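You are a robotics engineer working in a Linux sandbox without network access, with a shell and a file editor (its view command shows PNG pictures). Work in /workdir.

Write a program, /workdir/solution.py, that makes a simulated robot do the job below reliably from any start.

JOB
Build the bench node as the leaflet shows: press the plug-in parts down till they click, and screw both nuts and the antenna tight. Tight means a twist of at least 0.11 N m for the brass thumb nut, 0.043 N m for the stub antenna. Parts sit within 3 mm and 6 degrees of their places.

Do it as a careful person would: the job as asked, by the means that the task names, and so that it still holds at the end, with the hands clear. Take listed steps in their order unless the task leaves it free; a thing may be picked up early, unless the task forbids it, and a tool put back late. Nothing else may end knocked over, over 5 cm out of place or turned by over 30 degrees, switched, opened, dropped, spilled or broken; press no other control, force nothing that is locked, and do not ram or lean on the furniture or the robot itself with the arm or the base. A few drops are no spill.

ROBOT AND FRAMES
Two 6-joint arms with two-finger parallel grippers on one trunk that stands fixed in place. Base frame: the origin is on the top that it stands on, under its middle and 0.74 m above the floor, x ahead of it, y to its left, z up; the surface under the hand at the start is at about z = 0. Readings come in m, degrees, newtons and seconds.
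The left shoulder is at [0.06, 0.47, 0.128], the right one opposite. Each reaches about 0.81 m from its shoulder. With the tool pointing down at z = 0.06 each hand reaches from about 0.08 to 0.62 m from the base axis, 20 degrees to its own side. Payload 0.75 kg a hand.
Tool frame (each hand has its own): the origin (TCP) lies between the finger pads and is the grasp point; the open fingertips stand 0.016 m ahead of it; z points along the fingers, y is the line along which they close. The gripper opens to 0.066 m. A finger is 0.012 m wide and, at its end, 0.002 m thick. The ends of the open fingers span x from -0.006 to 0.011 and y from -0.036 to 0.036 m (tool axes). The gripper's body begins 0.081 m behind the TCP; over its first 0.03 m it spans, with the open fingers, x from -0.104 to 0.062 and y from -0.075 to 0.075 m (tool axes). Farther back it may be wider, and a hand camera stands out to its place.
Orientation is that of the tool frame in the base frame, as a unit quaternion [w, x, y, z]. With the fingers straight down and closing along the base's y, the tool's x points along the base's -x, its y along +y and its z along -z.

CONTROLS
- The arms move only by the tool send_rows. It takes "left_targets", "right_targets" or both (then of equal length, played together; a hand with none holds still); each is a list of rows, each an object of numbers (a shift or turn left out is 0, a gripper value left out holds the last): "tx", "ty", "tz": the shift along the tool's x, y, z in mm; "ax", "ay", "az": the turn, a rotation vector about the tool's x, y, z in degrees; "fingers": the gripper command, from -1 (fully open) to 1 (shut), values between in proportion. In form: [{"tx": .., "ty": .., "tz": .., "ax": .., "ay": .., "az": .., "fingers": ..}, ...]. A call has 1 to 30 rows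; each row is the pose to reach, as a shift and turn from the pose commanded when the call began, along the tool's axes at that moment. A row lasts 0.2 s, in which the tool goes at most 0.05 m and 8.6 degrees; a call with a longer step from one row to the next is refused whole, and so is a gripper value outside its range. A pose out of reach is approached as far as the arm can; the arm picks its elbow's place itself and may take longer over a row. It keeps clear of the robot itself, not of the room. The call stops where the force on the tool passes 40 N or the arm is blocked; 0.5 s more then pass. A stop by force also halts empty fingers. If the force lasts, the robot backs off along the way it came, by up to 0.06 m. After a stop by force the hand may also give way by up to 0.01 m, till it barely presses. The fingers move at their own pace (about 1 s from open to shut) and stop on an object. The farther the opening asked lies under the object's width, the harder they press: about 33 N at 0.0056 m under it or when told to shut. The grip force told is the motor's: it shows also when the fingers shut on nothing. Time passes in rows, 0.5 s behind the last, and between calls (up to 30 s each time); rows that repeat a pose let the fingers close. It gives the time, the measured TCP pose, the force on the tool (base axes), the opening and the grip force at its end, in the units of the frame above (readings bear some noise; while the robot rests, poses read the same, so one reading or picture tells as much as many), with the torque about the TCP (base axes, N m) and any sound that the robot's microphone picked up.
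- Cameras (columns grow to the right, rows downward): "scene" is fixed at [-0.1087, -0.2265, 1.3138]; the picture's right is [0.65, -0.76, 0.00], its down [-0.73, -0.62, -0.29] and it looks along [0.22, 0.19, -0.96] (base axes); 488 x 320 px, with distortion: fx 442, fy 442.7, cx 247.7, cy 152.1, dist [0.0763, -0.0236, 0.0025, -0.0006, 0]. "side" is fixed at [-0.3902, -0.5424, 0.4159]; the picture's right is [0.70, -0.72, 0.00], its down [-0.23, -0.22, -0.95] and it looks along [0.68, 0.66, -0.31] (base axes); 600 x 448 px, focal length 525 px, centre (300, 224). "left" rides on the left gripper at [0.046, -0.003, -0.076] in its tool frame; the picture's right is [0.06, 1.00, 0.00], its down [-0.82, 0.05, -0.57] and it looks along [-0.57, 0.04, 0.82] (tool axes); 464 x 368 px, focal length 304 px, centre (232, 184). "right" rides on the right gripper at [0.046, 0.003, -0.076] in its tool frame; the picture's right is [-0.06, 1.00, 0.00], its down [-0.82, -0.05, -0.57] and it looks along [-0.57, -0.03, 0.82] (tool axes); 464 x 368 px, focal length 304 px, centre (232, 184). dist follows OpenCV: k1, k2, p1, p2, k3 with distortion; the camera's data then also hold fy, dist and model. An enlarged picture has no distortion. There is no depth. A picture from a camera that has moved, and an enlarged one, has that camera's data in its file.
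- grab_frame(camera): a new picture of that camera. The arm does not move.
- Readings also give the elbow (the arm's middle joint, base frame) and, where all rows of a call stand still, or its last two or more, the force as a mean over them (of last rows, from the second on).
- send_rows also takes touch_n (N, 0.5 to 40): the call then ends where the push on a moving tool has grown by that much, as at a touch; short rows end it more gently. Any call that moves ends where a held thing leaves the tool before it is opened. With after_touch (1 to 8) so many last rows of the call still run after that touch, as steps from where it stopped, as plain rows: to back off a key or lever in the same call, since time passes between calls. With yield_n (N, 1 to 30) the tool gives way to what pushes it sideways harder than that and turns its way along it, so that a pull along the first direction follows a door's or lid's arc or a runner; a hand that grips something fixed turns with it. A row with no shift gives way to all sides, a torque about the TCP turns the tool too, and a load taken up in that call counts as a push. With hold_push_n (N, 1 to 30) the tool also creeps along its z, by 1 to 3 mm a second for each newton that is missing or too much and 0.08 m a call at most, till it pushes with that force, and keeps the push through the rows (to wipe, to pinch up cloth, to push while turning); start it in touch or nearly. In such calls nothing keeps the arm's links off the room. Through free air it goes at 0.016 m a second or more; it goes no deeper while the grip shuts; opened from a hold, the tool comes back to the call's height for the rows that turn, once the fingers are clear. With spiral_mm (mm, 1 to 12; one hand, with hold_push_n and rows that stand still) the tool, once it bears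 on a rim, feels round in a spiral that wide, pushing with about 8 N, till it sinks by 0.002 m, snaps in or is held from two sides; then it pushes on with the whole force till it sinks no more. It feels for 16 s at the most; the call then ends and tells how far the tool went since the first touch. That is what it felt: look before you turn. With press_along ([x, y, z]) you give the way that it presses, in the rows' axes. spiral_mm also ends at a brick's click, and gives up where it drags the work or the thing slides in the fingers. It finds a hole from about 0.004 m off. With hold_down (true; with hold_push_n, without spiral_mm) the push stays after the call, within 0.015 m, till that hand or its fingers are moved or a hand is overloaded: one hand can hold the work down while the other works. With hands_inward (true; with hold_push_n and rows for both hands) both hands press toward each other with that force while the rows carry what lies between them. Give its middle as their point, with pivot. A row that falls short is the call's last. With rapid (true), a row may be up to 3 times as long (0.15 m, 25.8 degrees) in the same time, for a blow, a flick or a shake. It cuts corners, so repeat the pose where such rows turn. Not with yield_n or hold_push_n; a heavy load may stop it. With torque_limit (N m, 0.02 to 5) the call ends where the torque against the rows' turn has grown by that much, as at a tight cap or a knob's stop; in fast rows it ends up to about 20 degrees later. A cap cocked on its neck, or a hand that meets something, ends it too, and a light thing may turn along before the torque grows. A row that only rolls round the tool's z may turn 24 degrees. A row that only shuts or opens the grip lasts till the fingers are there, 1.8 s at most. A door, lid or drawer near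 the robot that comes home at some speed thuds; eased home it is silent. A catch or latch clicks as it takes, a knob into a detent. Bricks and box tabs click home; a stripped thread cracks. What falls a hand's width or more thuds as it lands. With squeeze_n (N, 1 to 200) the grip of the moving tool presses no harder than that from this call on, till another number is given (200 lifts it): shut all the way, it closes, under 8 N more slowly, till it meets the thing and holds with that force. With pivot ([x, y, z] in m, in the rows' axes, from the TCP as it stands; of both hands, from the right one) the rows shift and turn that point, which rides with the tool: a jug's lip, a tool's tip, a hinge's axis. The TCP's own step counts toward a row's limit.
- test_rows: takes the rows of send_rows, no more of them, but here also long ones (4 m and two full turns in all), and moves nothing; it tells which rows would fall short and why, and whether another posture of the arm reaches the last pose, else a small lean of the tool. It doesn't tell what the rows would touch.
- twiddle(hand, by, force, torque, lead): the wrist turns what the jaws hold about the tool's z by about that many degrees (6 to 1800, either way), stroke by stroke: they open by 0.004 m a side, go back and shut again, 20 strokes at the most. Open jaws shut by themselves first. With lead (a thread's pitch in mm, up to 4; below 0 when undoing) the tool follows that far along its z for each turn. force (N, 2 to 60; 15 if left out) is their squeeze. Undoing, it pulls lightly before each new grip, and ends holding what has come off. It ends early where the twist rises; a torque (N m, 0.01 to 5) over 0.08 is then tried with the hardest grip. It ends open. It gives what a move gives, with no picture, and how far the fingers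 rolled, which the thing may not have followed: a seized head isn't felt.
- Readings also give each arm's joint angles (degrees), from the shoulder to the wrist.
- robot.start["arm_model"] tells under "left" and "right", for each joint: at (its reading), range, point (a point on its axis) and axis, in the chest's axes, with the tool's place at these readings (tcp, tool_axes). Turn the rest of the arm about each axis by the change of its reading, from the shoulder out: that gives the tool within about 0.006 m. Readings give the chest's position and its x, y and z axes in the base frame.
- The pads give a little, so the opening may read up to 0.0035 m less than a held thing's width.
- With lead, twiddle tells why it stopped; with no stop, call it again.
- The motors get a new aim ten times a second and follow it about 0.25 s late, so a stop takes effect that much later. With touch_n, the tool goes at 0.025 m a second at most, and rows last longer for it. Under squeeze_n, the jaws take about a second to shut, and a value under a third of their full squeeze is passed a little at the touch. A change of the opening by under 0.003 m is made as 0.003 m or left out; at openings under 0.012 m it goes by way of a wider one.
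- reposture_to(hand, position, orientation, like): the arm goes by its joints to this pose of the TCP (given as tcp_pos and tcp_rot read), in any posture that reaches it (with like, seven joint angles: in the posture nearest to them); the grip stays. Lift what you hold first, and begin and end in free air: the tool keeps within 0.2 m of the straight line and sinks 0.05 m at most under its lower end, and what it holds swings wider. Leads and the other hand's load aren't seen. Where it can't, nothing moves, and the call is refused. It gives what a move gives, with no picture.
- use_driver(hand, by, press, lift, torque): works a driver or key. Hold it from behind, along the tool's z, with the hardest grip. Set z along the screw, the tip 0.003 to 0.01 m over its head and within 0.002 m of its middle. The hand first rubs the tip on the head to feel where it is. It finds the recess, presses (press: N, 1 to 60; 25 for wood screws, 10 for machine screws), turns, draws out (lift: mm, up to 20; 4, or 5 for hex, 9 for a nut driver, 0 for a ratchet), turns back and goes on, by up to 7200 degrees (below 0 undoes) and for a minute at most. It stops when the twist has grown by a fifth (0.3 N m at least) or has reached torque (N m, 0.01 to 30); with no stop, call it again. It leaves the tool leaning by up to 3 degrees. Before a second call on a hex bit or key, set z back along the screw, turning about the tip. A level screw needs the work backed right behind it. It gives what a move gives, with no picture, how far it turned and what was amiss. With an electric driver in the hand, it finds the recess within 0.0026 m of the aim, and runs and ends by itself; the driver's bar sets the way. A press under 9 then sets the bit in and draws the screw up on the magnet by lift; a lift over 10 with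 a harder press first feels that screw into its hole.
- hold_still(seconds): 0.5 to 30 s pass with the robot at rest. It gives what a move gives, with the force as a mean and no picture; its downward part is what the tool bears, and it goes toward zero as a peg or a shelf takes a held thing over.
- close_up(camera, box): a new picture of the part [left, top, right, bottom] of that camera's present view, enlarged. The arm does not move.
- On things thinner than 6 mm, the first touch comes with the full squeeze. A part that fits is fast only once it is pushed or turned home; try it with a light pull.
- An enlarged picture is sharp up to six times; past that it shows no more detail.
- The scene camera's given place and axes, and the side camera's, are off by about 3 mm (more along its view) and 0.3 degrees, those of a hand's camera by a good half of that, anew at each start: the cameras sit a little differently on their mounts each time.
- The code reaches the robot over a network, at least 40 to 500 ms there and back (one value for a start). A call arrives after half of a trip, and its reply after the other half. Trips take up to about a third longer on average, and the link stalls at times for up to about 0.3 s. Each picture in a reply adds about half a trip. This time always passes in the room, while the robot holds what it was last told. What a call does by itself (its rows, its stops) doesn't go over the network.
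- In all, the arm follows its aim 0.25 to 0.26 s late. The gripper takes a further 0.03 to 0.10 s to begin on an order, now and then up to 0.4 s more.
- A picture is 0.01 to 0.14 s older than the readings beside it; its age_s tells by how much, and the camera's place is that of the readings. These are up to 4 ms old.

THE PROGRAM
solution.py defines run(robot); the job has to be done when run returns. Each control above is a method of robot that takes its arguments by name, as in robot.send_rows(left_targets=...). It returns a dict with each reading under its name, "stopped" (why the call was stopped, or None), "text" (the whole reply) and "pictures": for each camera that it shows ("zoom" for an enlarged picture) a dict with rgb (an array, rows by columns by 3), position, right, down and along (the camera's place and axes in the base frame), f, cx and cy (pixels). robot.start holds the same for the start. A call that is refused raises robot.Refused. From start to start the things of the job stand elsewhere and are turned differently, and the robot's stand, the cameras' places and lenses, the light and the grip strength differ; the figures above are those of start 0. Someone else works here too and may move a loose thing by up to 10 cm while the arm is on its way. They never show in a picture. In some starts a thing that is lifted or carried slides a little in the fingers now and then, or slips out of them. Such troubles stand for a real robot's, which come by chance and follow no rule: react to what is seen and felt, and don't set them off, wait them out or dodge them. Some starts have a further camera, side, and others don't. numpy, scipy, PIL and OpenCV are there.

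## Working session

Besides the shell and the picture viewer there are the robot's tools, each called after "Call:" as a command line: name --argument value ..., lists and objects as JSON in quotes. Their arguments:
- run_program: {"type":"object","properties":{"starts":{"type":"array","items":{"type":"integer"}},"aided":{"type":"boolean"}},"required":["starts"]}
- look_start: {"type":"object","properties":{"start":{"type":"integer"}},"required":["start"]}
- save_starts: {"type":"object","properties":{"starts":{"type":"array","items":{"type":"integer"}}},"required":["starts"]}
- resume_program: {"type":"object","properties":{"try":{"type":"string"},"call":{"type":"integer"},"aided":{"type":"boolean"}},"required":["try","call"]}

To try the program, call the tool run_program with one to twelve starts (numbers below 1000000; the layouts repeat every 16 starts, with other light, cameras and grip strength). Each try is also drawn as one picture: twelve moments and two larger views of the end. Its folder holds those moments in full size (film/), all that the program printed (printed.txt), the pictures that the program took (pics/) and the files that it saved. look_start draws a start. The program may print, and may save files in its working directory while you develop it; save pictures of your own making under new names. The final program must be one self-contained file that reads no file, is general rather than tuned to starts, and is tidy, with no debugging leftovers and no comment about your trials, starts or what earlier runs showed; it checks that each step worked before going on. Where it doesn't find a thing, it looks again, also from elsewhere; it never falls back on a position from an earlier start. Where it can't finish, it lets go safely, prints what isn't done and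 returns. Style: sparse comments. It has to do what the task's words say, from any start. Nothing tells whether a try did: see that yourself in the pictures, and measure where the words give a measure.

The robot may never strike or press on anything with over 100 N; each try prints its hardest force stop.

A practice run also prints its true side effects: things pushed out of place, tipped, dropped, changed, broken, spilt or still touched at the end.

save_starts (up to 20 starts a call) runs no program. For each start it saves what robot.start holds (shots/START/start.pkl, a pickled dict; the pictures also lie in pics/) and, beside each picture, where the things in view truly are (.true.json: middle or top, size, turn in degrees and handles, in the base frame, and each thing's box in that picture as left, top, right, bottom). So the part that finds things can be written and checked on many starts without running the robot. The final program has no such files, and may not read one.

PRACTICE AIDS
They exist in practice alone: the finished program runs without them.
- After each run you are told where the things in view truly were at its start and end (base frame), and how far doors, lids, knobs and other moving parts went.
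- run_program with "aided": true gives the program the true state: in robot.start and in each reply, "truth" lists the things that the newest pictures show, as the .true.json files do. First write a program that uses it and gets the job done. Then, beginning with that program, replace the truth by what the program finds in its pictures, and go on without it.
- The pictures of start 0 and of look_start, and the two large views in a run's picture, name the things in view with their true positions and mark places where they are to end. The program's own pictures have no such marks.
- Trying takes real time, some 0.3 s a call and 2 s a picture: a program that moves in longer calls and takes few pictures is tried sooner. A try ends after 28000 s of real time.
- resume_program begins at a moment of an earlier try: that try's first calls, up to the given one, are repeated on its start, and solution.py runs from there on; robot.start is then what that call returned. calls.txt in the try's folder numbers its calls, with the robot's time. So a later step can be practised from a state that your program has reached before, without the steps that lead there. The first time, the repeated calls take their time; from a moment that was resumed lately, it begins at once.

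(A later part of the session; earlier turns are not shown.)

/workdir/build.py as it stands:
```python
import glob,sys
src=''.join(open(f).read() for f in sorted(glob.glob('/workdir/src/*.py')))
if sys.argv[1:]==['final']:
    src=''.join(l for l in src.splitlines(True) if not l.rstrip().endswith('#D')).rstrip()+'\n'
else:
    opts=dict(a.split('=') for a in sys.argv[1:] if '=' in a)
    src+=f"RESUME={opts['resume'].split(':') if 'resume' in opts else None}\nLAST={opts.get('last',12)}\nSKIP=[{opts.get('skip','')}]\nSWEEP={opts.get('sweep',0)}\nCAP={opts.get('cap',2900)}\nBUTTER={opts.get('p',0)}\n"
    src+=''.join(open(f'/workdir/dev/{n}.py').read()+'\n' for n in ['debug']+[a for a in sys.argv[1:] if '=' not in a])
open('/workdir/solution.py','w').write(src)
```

```bash
cd /workdir && python3 build.py final && wc solution.py && sed -n 1,520p solution.py
```

```text
  2193  14473 110925 solution.py
"""Builds the bench node. Lengths are in mm, angles in degrees, poses are 4 x 4 matrices."""
import functools
import itertools

import cv2
import numpy as np
from scipy.ndimage import maximum_filter
from scipy.spatial import ConvexHull, cKDTree
from scipy.spatial.transform import Rotation

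# ---------------------------------------------------------------- geometry

X, Y, Z = np.eye(3)
DOWN = np.diag([-1.0, 1.0, -1.0])
norm = np.linalg.norm


def unit(v):
    return v / (norm(v, axis=-1, keepdims=True) + 1e-12)


def rot(vector):
    return cv2.Rodrigues(np.radians(np.asarray(vector, float)))[0]


def rotvec(R):
    return np.degrees(Rotation.from_matrix(R[:3, :3]).as_rotvec())


def pose(R=None, p=(0, 0, 0)):
    T = np.eye(4)
    if R is not None:
        T[:3, :3] = R
    T[:3, 3] = p
    return T


def shift(x=0.0, y=0.0, z=0.0):
    return pose(None, (x, y, z))


def turn(vector):
    return pose(rot(vector))


def inv(T):
    return pose(T[:3, :3].T, -T[:3, :3].T @ T[:3, 3])


def apply(T, points):
    return np.asarray(points, float) @ T[:3, :3].T + T[:3, 3]


def angle(a, b):
    return np.degrees(np.arccos(np.clip(unit(a) @ unit(b), -1, 1)))


def wrap(a):
    return (a + 180.0) % 360.0 - 180.0


def heading(v):
    return np.degrees(np.arctan2(v[1], v[0]))


def swing(a, b):
    """The shortest rotation that takes direction a to direction b."""
    axis = np.cross(a, b)
    if norm(axis) < 1e-9:
        axis = np.cross(a, X if abs(unit(a)[0]) < 0.9 else Y)
    return rot(unit(axis) * angle(a, b))


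def blend(A, B, share):
    return pose(rot(rotvec(B[:3, :3] @ A[:3, :3].T) * share) @ A[:3, :3], A[:3, 3] + share * (B[:3, 3] - A[:3, 3]))


def gap(A, B):
    return norm(A[:3, 3] - B[:3, 3]), norm(rotvec(A[:3, :3] @ B[:3, :3].T))


# ---------------------------------------------------------------- kinematics

SIDE = {"left": 1, "right": -1}
JOINT_AXES = np.array([Z, Y, Y, X, Y, X])
LINKS = np.array([[0, 0, 0], [59.55, 0, 300], [200, 0, 0], [100, 0, 0], [104.7, 0, 0], [95, 0, 0]])
FLANGE = np.array([[0, 0, 1], [0, 1, 0], [-1, 0, 0.0]])
# Narrower than the joints' ranges where the arm would meet the robot or stretch its elbow or wrist.
LIMITS = {"left": np.array([[-76, 30], [-90, 70], [30, 150], [-150, 150], [8, 126], [-175, 175.0]]),
          "right": np.array([[-30, 76], [-90, 70], [30, 150], [-150, 150], [8, 126], [-175, 175.0]])}


def shoulder(side):
    return np.array([60.0, 470.0 * SIDE[side], 128.0])


def chain(side, q):
    """The tool's pose, and a point on and the direction of each joint's axis."""
    p, R, points, axes = shoulder(side), np.eye(3), [], []
    for j in range(6):
        points.append(p)
        axes.append(R @ JOINT_AXES[j])
        R = R @ rot(JOINT_AXES[j] * (q[j] - (90 if j == 2 else 0)))
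        p = p + R @ LINKS[j]
    return pose(R @ FLANGE, p), np.array(points), np.array(axes)


def jacobian(side, q, point):
    """The shift of a point that rides on the tool, and the tool's turn, for one degree of each joint."""
    _, points, axes = chain(side, q)
    return np.r_[np.radians(np.cross(axes, point - points)).T, axes.T]


def solve_joints(side, T):
    """Joint angles for a pose or a stack of poses, with the elbow up and the wrist unflipped.

    A pose out of reach gives the nearest one, with the elbow past its limit."""
    wrist = T[..., :3, 3] - T[..., :3, 2] * LINKS[4:, 0].sum() - shoulder(side)
    upper, fore = norm(LINKS[1]), LINKS[2:4, 0].sum()
    span = np.clip(norm(wrist, axis=-1), 60, upper + fore - 3)
    crook = np.arctan2(LINKS[1, 0], LINKS[1, 2])
    swivel = np.arctan2(wrist[..., 1], wrist[..., 0])
    lift = np.arccos(unit(wrist)[..., 2]) - np.arccos((upper ** 2 + span ** 2 - fore ** 2) / (2 * upper * span)) - crook
    bend = np.pi + crook - np.arccos((upper ** 2 + fore ** 2 - span ** 2) / (2 * upper * fore))
    c, s, cp, sp = np.cos(swivel), np.sin(swivel), np.sin(lift + bend), -np.cos(lift + bend)
    forearm = np.stack([c * cp, s * cp, -sp, -s, c, 0 * c, c * sp, s * sp, cp], -1).reshape(c.shape + (3, 3))
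    M = forearm @ T[..., :3, :3] @ FLANGE.T
    return np.degrees(np.stack([swivel, lift, bend, np.arctan2(M[..., 1, 0], -M[..., 2, 0]),
                                np.arccos(np.clip(M[..., 0, 0], -1, 1)), np.arctan2(M[..., 0, 1], M[..., 0, 2])], -1))


def joint_room(side, q):
    """How far each joint is from its nearer limit."""
    return np.minimum(q - LIMITS[side][:, 0], LIMITS[side][:, 1] - q)


# ---------------------------------------------------------------- shapes

# Colour under the light that gives the bench its own, and how far that colour can be trusted.
PAINTS = {
    "bench": ((100, 135, 172), 1.0), "metal": ((205, 207, 208), 0.2), "white": ((225, 225, 220), 0.6),
    "black": ((38, 38, 40), 0.9), "grey": ((135, 138, 145), 0.6), "brass": ((190, 155, 45), 0.8),
    "pcb": ((48, 125, 62), 0.9), "navy": ((42, 46, 84), 0.8), "red": ((195, 45, 50), 1.0),
    "orange": ((225, 112, 45), 1.0), "green": ((45, 160, 100), 1.0), "hole": ((60, 70, 80), 0.0),
    "slate": ((78, 78, 82), 0.8), "finger": ((25, 25, 25), 0.9),
}
PAINT = {name: i for i, name in enumerate(PAINTS)}
COLOUR = np.array([c for c, _ in PAINTS.values()], np.float32)
TRUST = np.array([t for _, t in PAINTS.values()])


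class Solid:
    """A convex piece. Only edges with weight are matched in pictures."""

    def __init__(self, points, paint, fillet=0.0, weight=1.0):
        hull = ConvexHull(np.asarray(points, float))
        self.paint, self.corners = PAINT[paint], hull.points[hull.vertices]
        normals = hull.equations[:, :3]
        self.planes = hull.equations[np.unique(hull.equations.round(5) + 0.0, axis=0, return_index=True)[1]]
        i, k = np.nonzero(hull.neighbors > np.arange(len(normals))[:, None])
        j = hull.neighbors[i, k]
        ends = [hull.points[hull.simplices[i, (k + n) % 3]] for n in (1, 2)]
        edges = np.c_[ends[0], ends[1], normals[i], normals[j], np.tile([fillet, weight], (len(i), 1))]
        keep = ((normals[i] * normals[j]).sum(1) < 0.9999) & (norm(ends[0] - ends[1], axis=1) > 0.1)
        if np.ptp(self.corners, axis=0).min() < 0.1:
            thin = np.ptp(self.corners, axis=0).argmin()
            keep &= ends[0][:, thin] > self.corners[:, thin].mean()
        self.edges = edges[keep & (weight > 0)]

    def moved(self, T):
        other = object.__new__(Solid)
        R = T[:3, :3]
        other.paint, other.corners = self.paint, apply(T, self.corners)
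        normals = self.planes[:, :3] @ R.T
        other.planes = np.c_[normals, self.planes[:, 3] - normals @ T[:3, 3]]
        e = self.edges
        other.edges = np.c_[apply(T, e[:, :3]), apply(T, e[:, 3:6]), e[:, 6:9] @ R.T, e[:, 9:12] @ R.T, e[:, 12:]]
        return other


def moved(solids, T):
    return [s.moved(T) for s in solids]


def corners(solids):
    return np.concatenate([s.corners for s in solids])


def layer(outline, z):
    return [(x, y, z) for x, y in outline]


def rect(x, y, sx, sy):
    return [(x + i * sx / 2, y + j * sy / 2) for i, j in ((-1, -1), (1, -1), (1, 1), (-1, 1))]


def circle(x, y, r, n=24):
    r *= 1 + 3.3 / n ** 2
    return [(x + r * np.cos(a), y + r * np.sin(a)) for a in np.arange(n) * 2 * np.pi / n]


def prism(outline, z0, z1, paint, **kw):
    return Solid(layer(outline, z0) + layer(outline, z1), paint, **kw)


def box(x, y, sx, sy, z0, z1, paint, **kw):
    return prism(rect(x, y, sx, sy), z0, z1, paint, **kw)


def lathe(x, y, profile, paint, **kw):
    return Solid([p for r, z in profile for p in layer(circle(x, y, r), z)], paint, **kw)


def rod(x, y, r, z0, z1, paint, **kw):
    return lathe(x, y, [(r, z0), (r, z1)], paint, **kw)


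def decal(outline, z, paint, **kw):
    return prism(outline, z, z + 0.02, paint, **kw)


def socket(x, y, sx, sy, wall, lead, z0, z1, paint):
    """Four walls with a lead-in round an opening of sx by sy."""
    rings = [(rect(x, y, sx + 2 * grow, sy + 2 * grow), z)
             for grow, z in ((0, z0), (0, z1 - lead), (lead, z1), (wall, z1), (wall, z0))]
    return [Solid([(*ring[k % 4], z) for ring, z in rings for k in (i, i + 1)], paint) for i in range(4)]


def cast(solids, eye, rays):
    """Where rays from the eye first meet the solids: distance (in ray lengths), paint, normal, solid."""
    depth, paint = np.full(len(rays), np.inf), np.zeros(len(rays), int)
    normal, which = np.zeros((len(rays), 3)), np.full(len(rays), -1)
    if not len(rays):
        return depth, paint, normal, which
    frame = swing(unit(rays).mean(0), Z)
    seen = rays @ frame.T
    u, v = seen[:, 0] / seen[:, 2], seen[:, 1] / seen[:, 2]
    for n, solid in enumerate(solids):
        c = (solid.corners - eye) @ frame.T
        if c[:, 2].min() > 1:
            (u0, v0), (u1, v1) = (c[:, :2] / c[:, 2:]).min(0), (c[:, :2] / c[:, 2:]).max(0)
            near = np.flatnonzero((u >= u0) & (u <= u1) & (v >= v0) & (v <= v1))
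        else:
            near = np.arange(len(rays))
        if not len(near):
            continue
        slope = rays[near] @ solid.planes[:, :3].T + 1e-12
        t = -(solid.planes[:, :3] @ eye + solid.planes[:, 3]) / slope
        entries = np.where(slope < 0, t, -np.inf)
        face = entries.argmax(1)
        enter = entries[np.arange(len(near)), face]
        hit = (enter < np.where(slope > 0, t, np.inf).min(1)) & (enter > 0) & (enter < depth[near])
        at = near[hit]
        depth[at], paint[at], normal[at], which[at] = enter[hit], solid.paint, solid.planes[face[hit], :3], n
    return depth, paint, normal, which


def outline(solids, eye, pixel, others=(), spacing=5.0):
    """Points on the edges that show from the eye, with their direction, weight and the paints beside them."""
    e = np.concatenate([np.c_[s.edges, np.full(len(s.edges), n)] for n, s in enumerate(solids)])
    facing = [(e[:, k:k + 3] * (eye - e[:, :3])).sum(1) > 0 for k in (6, 9)]
    rim = facing[0] != facing[1]
    keep = rim | (facing[0] & ((e[:, 6:9] * e[:, 9:12]).sum(1) < 0.87))
    e, rim = e[keep], rim[keep]
    along = e[:, 3:6] - e[:, :3]
    length = norm(np.cross(along, unit(e[:, :3] - eye)), axis=1) / (pixel * spacing)
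    count = np.maximum(np.round(length), 1).astype(int)
    k = np.repeat(np.arange(len(e)), count)
    share = (np.arange(len(k)) - np.repeat(np.cumsum(count) - count, count) + 0.5) / count[k]
    points, along, e, rim = e[k, :3] + along[k] * share[:, None], unit(along[k]), e[k], rim[k]
    weight = e[:, 13] * np.minimum(length / count, 1.3)[k]
    across = unit(np.cross(points - eye, along))
    mitre = e[:, 6:9] + e[:, 9:12]
    flip = np.where((across * mitre).sum(1) < 0, -1, 1)[:, None]
    across, along = across * flip, along * flip
    probes = np.r_[points - across * pixel * 0.6, points + across * pixel * 0.6]
    depth, paint, normal, which = cast(list(solids) + list(others), eye, probes - eye)
    n = len(points)
    depth = (np.minimum(depth, 9.0) - 1) * norm(probes - eye, axis=1)
    shown = ((depth > -0.5 - 2.5 * pixel) | (which == np.tile(e[:, 14], 2))).reshape(2, n).all(0)
    contrast = paint[:n] != paint[n:]
    shaded = ((normal[:n] * normal[n:]).sum(1) < 0.87) | (np.abs(depth[:n] - depth[n:]) > 1 + 5 * pixel)
    fillet = e[:, 12:13]
    points = points + fillet * (np.where(rim[:, None], across, unit(mitre))
                                - mitre / (1 + (e[:, 6:9] * e[:, 9:12]).sum(1))[:, None])
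    dark = np.maximum(COLOUR[paint[:n]], COLOUR[paint[n:]]).max(1) < 50
    weight = weight * np.where(dark, 0.2, np.where(contrast, 1.0, np.where(fillet[:, 0] > 0, 0.3, 0.5)))
    keep = shown & (contrast | shaded) & (which[:n] < len(solids))
    return points[keep], across[keep], weight[keep], paint[:n][keep], paint[n:][keep]


# ---------------------------------------------------------------- the hand and the parts

PAD = np.array([3.0, 0.0, 11.0])
AXLE = np.array([0.7, 0.0, 11.0])
TIPS = np.array([3.5, 0.0, 16.0])
WIDEST = 66.0


def finger_section(z):
    """The span of a finger along the tool's x and, from the opening outward, along its y."""
    back = max(16 - z, 0)
    return (-1.4 - 0.36 * back, 8.5 + 0.218 * back), (0.099 * back, min(1.5 + 0.372 * back, 26))


def finger_solids(width):
    wedge = [(x, y, z) for z in (16, -42) for x, y in itertools.product(*finger_section(z))]
    root = [(x, y, z) for x, z in ((-22, -42), (23, -42), (29, -52), (29, -64), (-27, -64)) for y in (5.5, 27)]
    return [Solid((np.array(points) + Y * width / 2) * [1, side, 1], "finger", weight=weight)
            for points, weight in ((wedge, 1), (root, 0)) for side in (1, -1)]


def finger_points(width):
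    points = []
    for z in (16, 13, 9, 5, 0, -6, -13, -21, -30, -41, -53):
        xs, ys = finger_section(z)
        points += [(x, side * (y + width / 2), z) for x in np.linspace(*xs, 3 if z > -9 else 5)
                   for y in ys for side in (1, -1)]
    return np.array(points)


def block_points(x0, x1, y, z0, z1):
    spans = [np.linspace(a, b, int((b - a) / 26) + 2) for a, b in ((x0, x1), (-y, y), (z0, z1))]
    return np.array(list(itertools.product(*spans)))


BODY = np.r_[block_points(-24, 24, 75, -96, -71), block_points(-104, -60, 25, -117, -92),
             block_points(-122, -97, 25, -140, -115), block_points(35, 58, 10, -95, -74),
             block_points(-36, 36, 36, -150, -150), block_points(-45, 45, 45, -230, -190)]


def spins(n):
    return [turn(Z * 360.0 * k / n) for k in range(n)]


class Kind:
    """A kind of thing: its shape, the ways it can lie, and the ways the fingers can take it.

    lies: turns from upright, each with what it costs to put the thing down so (None: never).
    pinches: a point for the pads' middle, the line along which they close, the width there and a cost."""

    def __init__(self, name, paint, solids, symmetry=None, lies=(), pinches=(), pad=PAD):
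        self.name, self.paint, self.solids, self.pad = name, PAINT[paint], solids, pad
        self.symmetry = np.array(symmetry or [np.eye(4)])
        self.round = len(self.symmetry) > 12
        points = corners(solids)
        self.hull = points[ConvexHull(points).vertices]
        self.middle = (points.min(0) + points.max(0)) / 2
        self.radius = norm(self.hull - self.middle, axis=1).max()
        self.lies = [(rot(vector), cost) for vector, cost in lies or [(0 * Z, 0)]]
        self.grips = [grip for pinch in pinches for grip in self.grips_at(*pinch)]

    def touches(self, points):
        return any(((points @ s.planes[:, :3].T + s.planes[:, 3]).max(1) < 0.4).any() for s in self.solids)

    def grips_at(self, point, axis, width, cost):
        fingers = [finger_points(min(width + play, WIDEST)) for play in (1.5, 7, 11, 15, 19, 23)]
        for side, lean, back in itertools.product((1, -1), np.arange(-180, 180, 7.5), (0, 2.5)):
            along = rot(axis * lean) @ np.roll(axis, 1)
            R = np.c_[np.cross(axis * side, along), axis * side, along]
            G = pose(R, point - R @ self.pad - back * along)
            free = next((n for n, points in enumerate(fingers) if self.touches(apply(G, points))), len(fingers))
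            if free > 1:
                yield Grip(G, np.array(point, float), width, width + max(4 * free - 4, 7), cost + 0.15 * back)

    def attitudes(self):
        """Each lie at each heading, without those that look alike."""
        found = []
        for (R, _), yaw in itertools.product(self.lies, range(0, 360, 12)):
            twins = rot(Z * yaw) @ R @ self.symmetry[:, :3, :3]
            if not found or np.tensordot(twins, np.array(found), ((1, 2), (1, 2))).max() < 2.965:
                found.append(twins[0])
        return found

    def resting(self, R, x, y, level=0.0):
        """The pose turned by R whose middle is over x, y and that stands on the given level."""
        p = np.array([x, y, 0.0]) - R @ self.middle
        return pose(R, (p[0], p[1], level - (self.hull @ R[2]).min()))


class Grip:
    """The tool's pose in the thing's frame, and how far the fingers may open there."""

    def __init__(self, G, point, width, widest, cost):
        self.G, self.point, self.width, self.widest, self.cost = G, point, width, min(widest, WIDEST), cost


THICK, BOSS, STUD = 1.6, 13.0, 43.4
CLICK = (8, 14, 20, 26, 31)
STUDS = ((-45, -22), (13, -22))
SIDES = [(Y * 90, 0.3), (Y * -90, 0.3), (X * 90, 0.4), (X * -90, 0.4), (X * 180, 0.3)]


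def make_chassis():
    solids = [box(0, 0, 134.6, 78.8, 0, 2.1, "black", weight=0.3), box(0, 0, 135, 79.1, 2.1, 5.2, "metal", fillet=0.7),
              box(0, 0, 117.7, 65.7, 5.2, 8.2, "metal", fillet=0.7, weight=0.5),
              box(-57.5, 0, 3, 65.9, 8.2, 30.1, "metal", fillet=0.7, weight=0.5),
              box(57.4, 0, 3, 65.9, 8.2, 14.1, "metal", fillet=0.7, weight=0.4), box(44.5, 0, 4.8, 51.7, 8.2, 13.1, "metal")]
    for x, y in STUDS:
        solids += [rod(x, v, 5, 8, BOSS, "metal") for v in (y, -y)]
        solids += [rod(x, y, 2.3, BOSS, 31.5, "metal"), lathe(x, y, [(2.5, 31.5), (2.5, STUD - 1.8), (1.5, STUD)], "metal"),
                   lathe(x, -y, [(2.2, BOSS), (2.2, 15.3), (0.9, 17.5)], "metal", weight=0.5)]
    return Kind("chassis", "metal", solids, pinches=[((-57.5, 0, 20), X, 3, 0), ((13, -22, 24), X, 4.6, 1.0)])


def make_computer():
    solids = [box(0, 0, 104, 58, -THICK, 0, "pcb"), box(-16, -2, 14, 14, 0, 1.6, "metal"),
              box(42.8, -18, 19.7, 15.6, 0, 13.3, "metal"), box(43.5, 1, 18.3, 13.7, 0, 15.4, "metal"),
              box(43.5, 19, 18.3, 13.7, 0, 15.4, "metal"), box(13.8, -0.4, 9.4, 9.4, 0, 1.3, "slate", weight=0.5),
              decal(rect(-16, 21, 37, 7), 0, "black", weight=0)]
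    solids += [decal(circle(x, v, 3), 0, "hole") for x, y in STUDS for v in (y, -y)]
    solids += socket(-16, -2, 28.7, 20.6, 1.9, 0.8, 0, 4.6, "black") + socket(-16, 21, 37, 7, 1.9, 0.9, 0, 9, "black")
    return Kind("computer board", "pcb", solids, lies=[(0 * Z, 1.0), (Y * 90, 3.0), (Y * 176, None)],
                pinches=[((3, 0, -2.5), Y, 58, 0), ((-16, -2, 5.7), X, 32.5, 0.8), ((-16, 21, 6), X, 40.8, 0.6)])


def make_controller():
    solids = [box(0, 0, 104, 58, -THICK, 0, "navy"), box(-16, 21, 36.1, 6, -18.8, -THICK, "black"),
              box(-45, 20, 7.8, 7.8, 0, 4.6, "brass"), rod(-45, 20, 2.1, 4.6, 12, "brass")]
    solids += [decal(circle(x, y, 3), 0, "hole") for x, y in STUDS]
    solids += socket(-15, 5, 26.5, 20.5, 2.25, 1, 0, 5, "grey") + socket(19, 13, 12.4, 20.4, 1.9, 1, 0, 5.1, "red")
    solids += socket(44, 13, 9.4, 20.5, 1.85, 1, 0, 7, "green") + socket(44, -15, 9.4, 15.4, 1.85, 1, 0, 7, "orange")
    return Kind("controller board", "navy", solids, lies=[(X * 21, 0), (0 * Z, None)],
                pinches=[((-15, 5, 5.7), Y, 25, 0), ((-15, 5, 5.7), X, 31, 0.3)])


def make_plug(name, paint, poles):
    length = 1.6 + 5 * poles

    def tongue(less):
        a, b = 4.45 - less, length / 2 - 0.9 - less
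        return [(-a, -b), (a, -b), (a, b - 3), (a - 3, b), (-a, b)]

    solids = [box(0, 0, 12, length, 7.4, 22, paint, fillet=0.5),
              Solid(layer(tongue(0.85), 0) + layer(tongue(0), 1.2) + layer(tongue(0), 7.4), paint)]
    for y in (np.arange(poles) - (poles - 1) / 2) * 4.95:
        solids += [box(6.01, y, 0.02, 3.35, 9.4, 15.3, "hole"), decal(circle(0, y, 1.7, 8), 22, "grey", weight=0.4)]
    return Kind(name, paint, solids, lies=[(0 * Z, 0)] + SIDES,
                pinches=[((0, 0, 15), Y, length, 0), ((0, 0, 15), X, 12, 0), ((0, 0, 11), Z, 22, 0.3)])


def make_fan():
    solids = [box(0, 0, 36, 36, 5.5, 19, "black", fillet=0.3), box(0, 0, 26, 20, 0, 5.5, "black"),
              decal(circle(0, 0, 6.2), 19.02, "white", weight=0.5),
              decal([(17.4, 17.4), (9.9, 17.4), (17.4, 9.9)], 19, "white"),
              decal(circle(0, 0, 14.65, 16), 18.99, "finger", weight=0.5)]
    return Kind("fan", "black", solids, lies=[(0 * Z, 0)] + SIDES,
                pinches=[((0, 0, 13), Y, 36, 0), ((0, 0, 13), X, 36, 0), ((0, 0, 9.5), Z, 19, 0.3)])


def make_radio():
    solids = [box(0, 0, 16, 24, 5.2, 17.3, "red", fillet=0.6), box(0, -3.3, 13, 14.5, 17.3, 19, "metal"),
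              box(0, 0, 11.8, 19.8, 0, 5.2, "black")]
    return Kind("radio", "red", solids, lies=[(0 * Z, 0)] + SIDES,
                pinches=[((0, 0, 12.5), Y, 24, 0), ((0, 0, 12.5), X, 16, 0), ((0, 0, 9.5), Z, 19, 0.3)])


def make_cooler():
    solids = [box(0, 0, 28, 20, 0, 4, "metal")] + [box((i - 3.5) * 3.8, 0, 1.4, 20, 4, 16, "metal") for i in range(8)]
    return Kind("cooler", "metal", solids, spins(2), [(0 * Z, 0), (Y * 90, 0.4), (X * 90, 0.3), (X * 180, 0.3)],
                [((0, 0, 10), Y, 20, 0), ((0, 0, 10), X, 28, 0), ((0, 0, 8), Z, 16, 0.3), ((6, 0, 13), Y, 20, 2)])


def make_spacer():
    solids = [rod(0, 0, 6, 0, 20, "white")] + [decal(circle(0, 0, 2.65), z, "hole") for z in (-0.02, 20)]
    return Kind("spacer", "white", solids, spins(18) + [shift(z=20) @ turn(X * 180) @ S for S in spins(18)],
                [(0 * Z, 0), (Y * 90, 1.5)], [((0, 0, 10), Y, 12, 0), ((0, 0, 10), Z, 20, 0.5)])


def make_nut():
    solids = [rod(0, 0, 10, 7.3, 15, "brass"), rod(0, 0, 5.3, 0, 7.3, "brass")]
    solids += [decal(circle(0, 0, 2.65), z, "black") for z in (-0.02, 15)]
    return Kind("nut", "brass", solids, spins(18), [(0 * Z, 0), (Y * 90, 1.5), (X * 180, 0.3), (Y * 57, None)],
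                [((0, 0, 10), Y, 20, 0), ((0, 0, 7.5), Z, 15, 0.5)], AXLE)


def make_antenna():
    solids = [rod(0, 0, 6, 0, 7.9, "brass"), lathe(0, 0, [(6, 7.9), (4.75, 46.1), (3.2, 49)], "black")]
    return Kind("antenna", "black", solids, spins(18), [(0 * Z, 0.5), (Y * 91.5, 1.0)],
                [((0, 0, 27), Y, 10.8, 0), ((0, 0, 42), Y, 9.8, 2), ((0, 0, 11), Y, 11.8, 2), ((0, 0, 24.5), Z, 49, 2)], AXLE)


CHASSIS, COMPUTER, CONTROLLER, COOLER = make_chassis(), make_computer(), make_controller(), make_cooler()
ORANGE, GREEN = make_plug("three-pole plug", "orange", 3), make_plug("four-pole plug", "green", 4)
FAN, RADIO, SPACER, NUT, ANTENNA = make_fan(), make_radio(), make_spacer(), make_nut(), make_antenna()
REST = Kind("board rest", "slate", [box(0, 0, 102, 48, 0, 4, "slate")]
            + [box(x, 0, 8, 48, 4, 22, "slate") for x in (-44, 44)], spins(2))
PEG_XS = (-78, -39, 0, 39, 78)
PEGS = Kind("peg block", "slate", [box(0, 0, 192, 40, 0, 8, "slate")]
            + [rod(x, 0, 2, 8, 16, "metal", weight=0.3) for x in PEG_XS], spins(2))


class Step:
    """A part's seat on a base and the pushes or the twist that make it fast.

    depth: from the rim to the seat. give: how far it sinks in without force, as far as that is tried.
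    foot: where it first meets the rim. top: where fingertips may press on it.
    drop: how far over the seat it may be let go. home: how far over the seat it may be seen in the end."""

    def __init__(self, kind, base, place, depth, give, forces=CLICK, twist=0.0, foot=(0, 0, 0), top=None, drop=0.0, home=1.3):
        self.kind, self.base, self.seat, self.depth, self.give = kind, base, shift(*place), depth, give
        self.forces, self.twist, self.foot, self.drop, self.home = forces, twist, np.array(foot, float), drop, home
        self.top = top or (0, 0, kind.hull[:, 2].max())


LOWER, UPPER = BOSS + THICK, BOSS + 2 * THICK + 20
BOARDS, REST_TOP = (COMPUTER, CONTROLLER), 22.0
BETWEEN = (-16, -22, 0)
STEPS = [Step(COMPUTER, CHASSIS, (0, 0, LOWER), STUD - BOSS, 4, (7,), 0, BETWEEN, (-16, -2, 1.6), drop=2.5, home=1.6),
         Step(COOLER, COMPUTER, (-16, -2, 1.6), 3, 1.6),
         *[Step(SPACER, CHASSIS, (x, y, LOWER), STUD - LOWER, 4, (), drop=7, home=9) for x, y in STUDS],
         Step(CONTROLLER, CHASSIS, (0, 0, UPPER), STUD - UPPER + THICK, 4, (10, 20, 28), 0, BETWEEN, (-16, 23, 0), home=3.2),
         *[Step(NUT, CHASSIS, (x, y, UPPER), STUD - UPPER, 1.9, (), 0.11, home=2) for x, y in STUDS],
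         Step(ORANGE, CONTROLLER, (44, -15, 0), 7, 1.8),
         Step(GREEN, CONTROLLER, (44, 13, 0), 7, 1.8),
         Step(RADIO, CONTROLLER, (19, 13, 0), 5, 2.2),
         Step(FAN, CONTROLLER, (-15, 5, 0), 5, 2.2),
         Step(ANTENNA, CONTROLLER, (-45, 20, 4.6), 7.4, 4.1, (), 0.043, home=2.5)]
```

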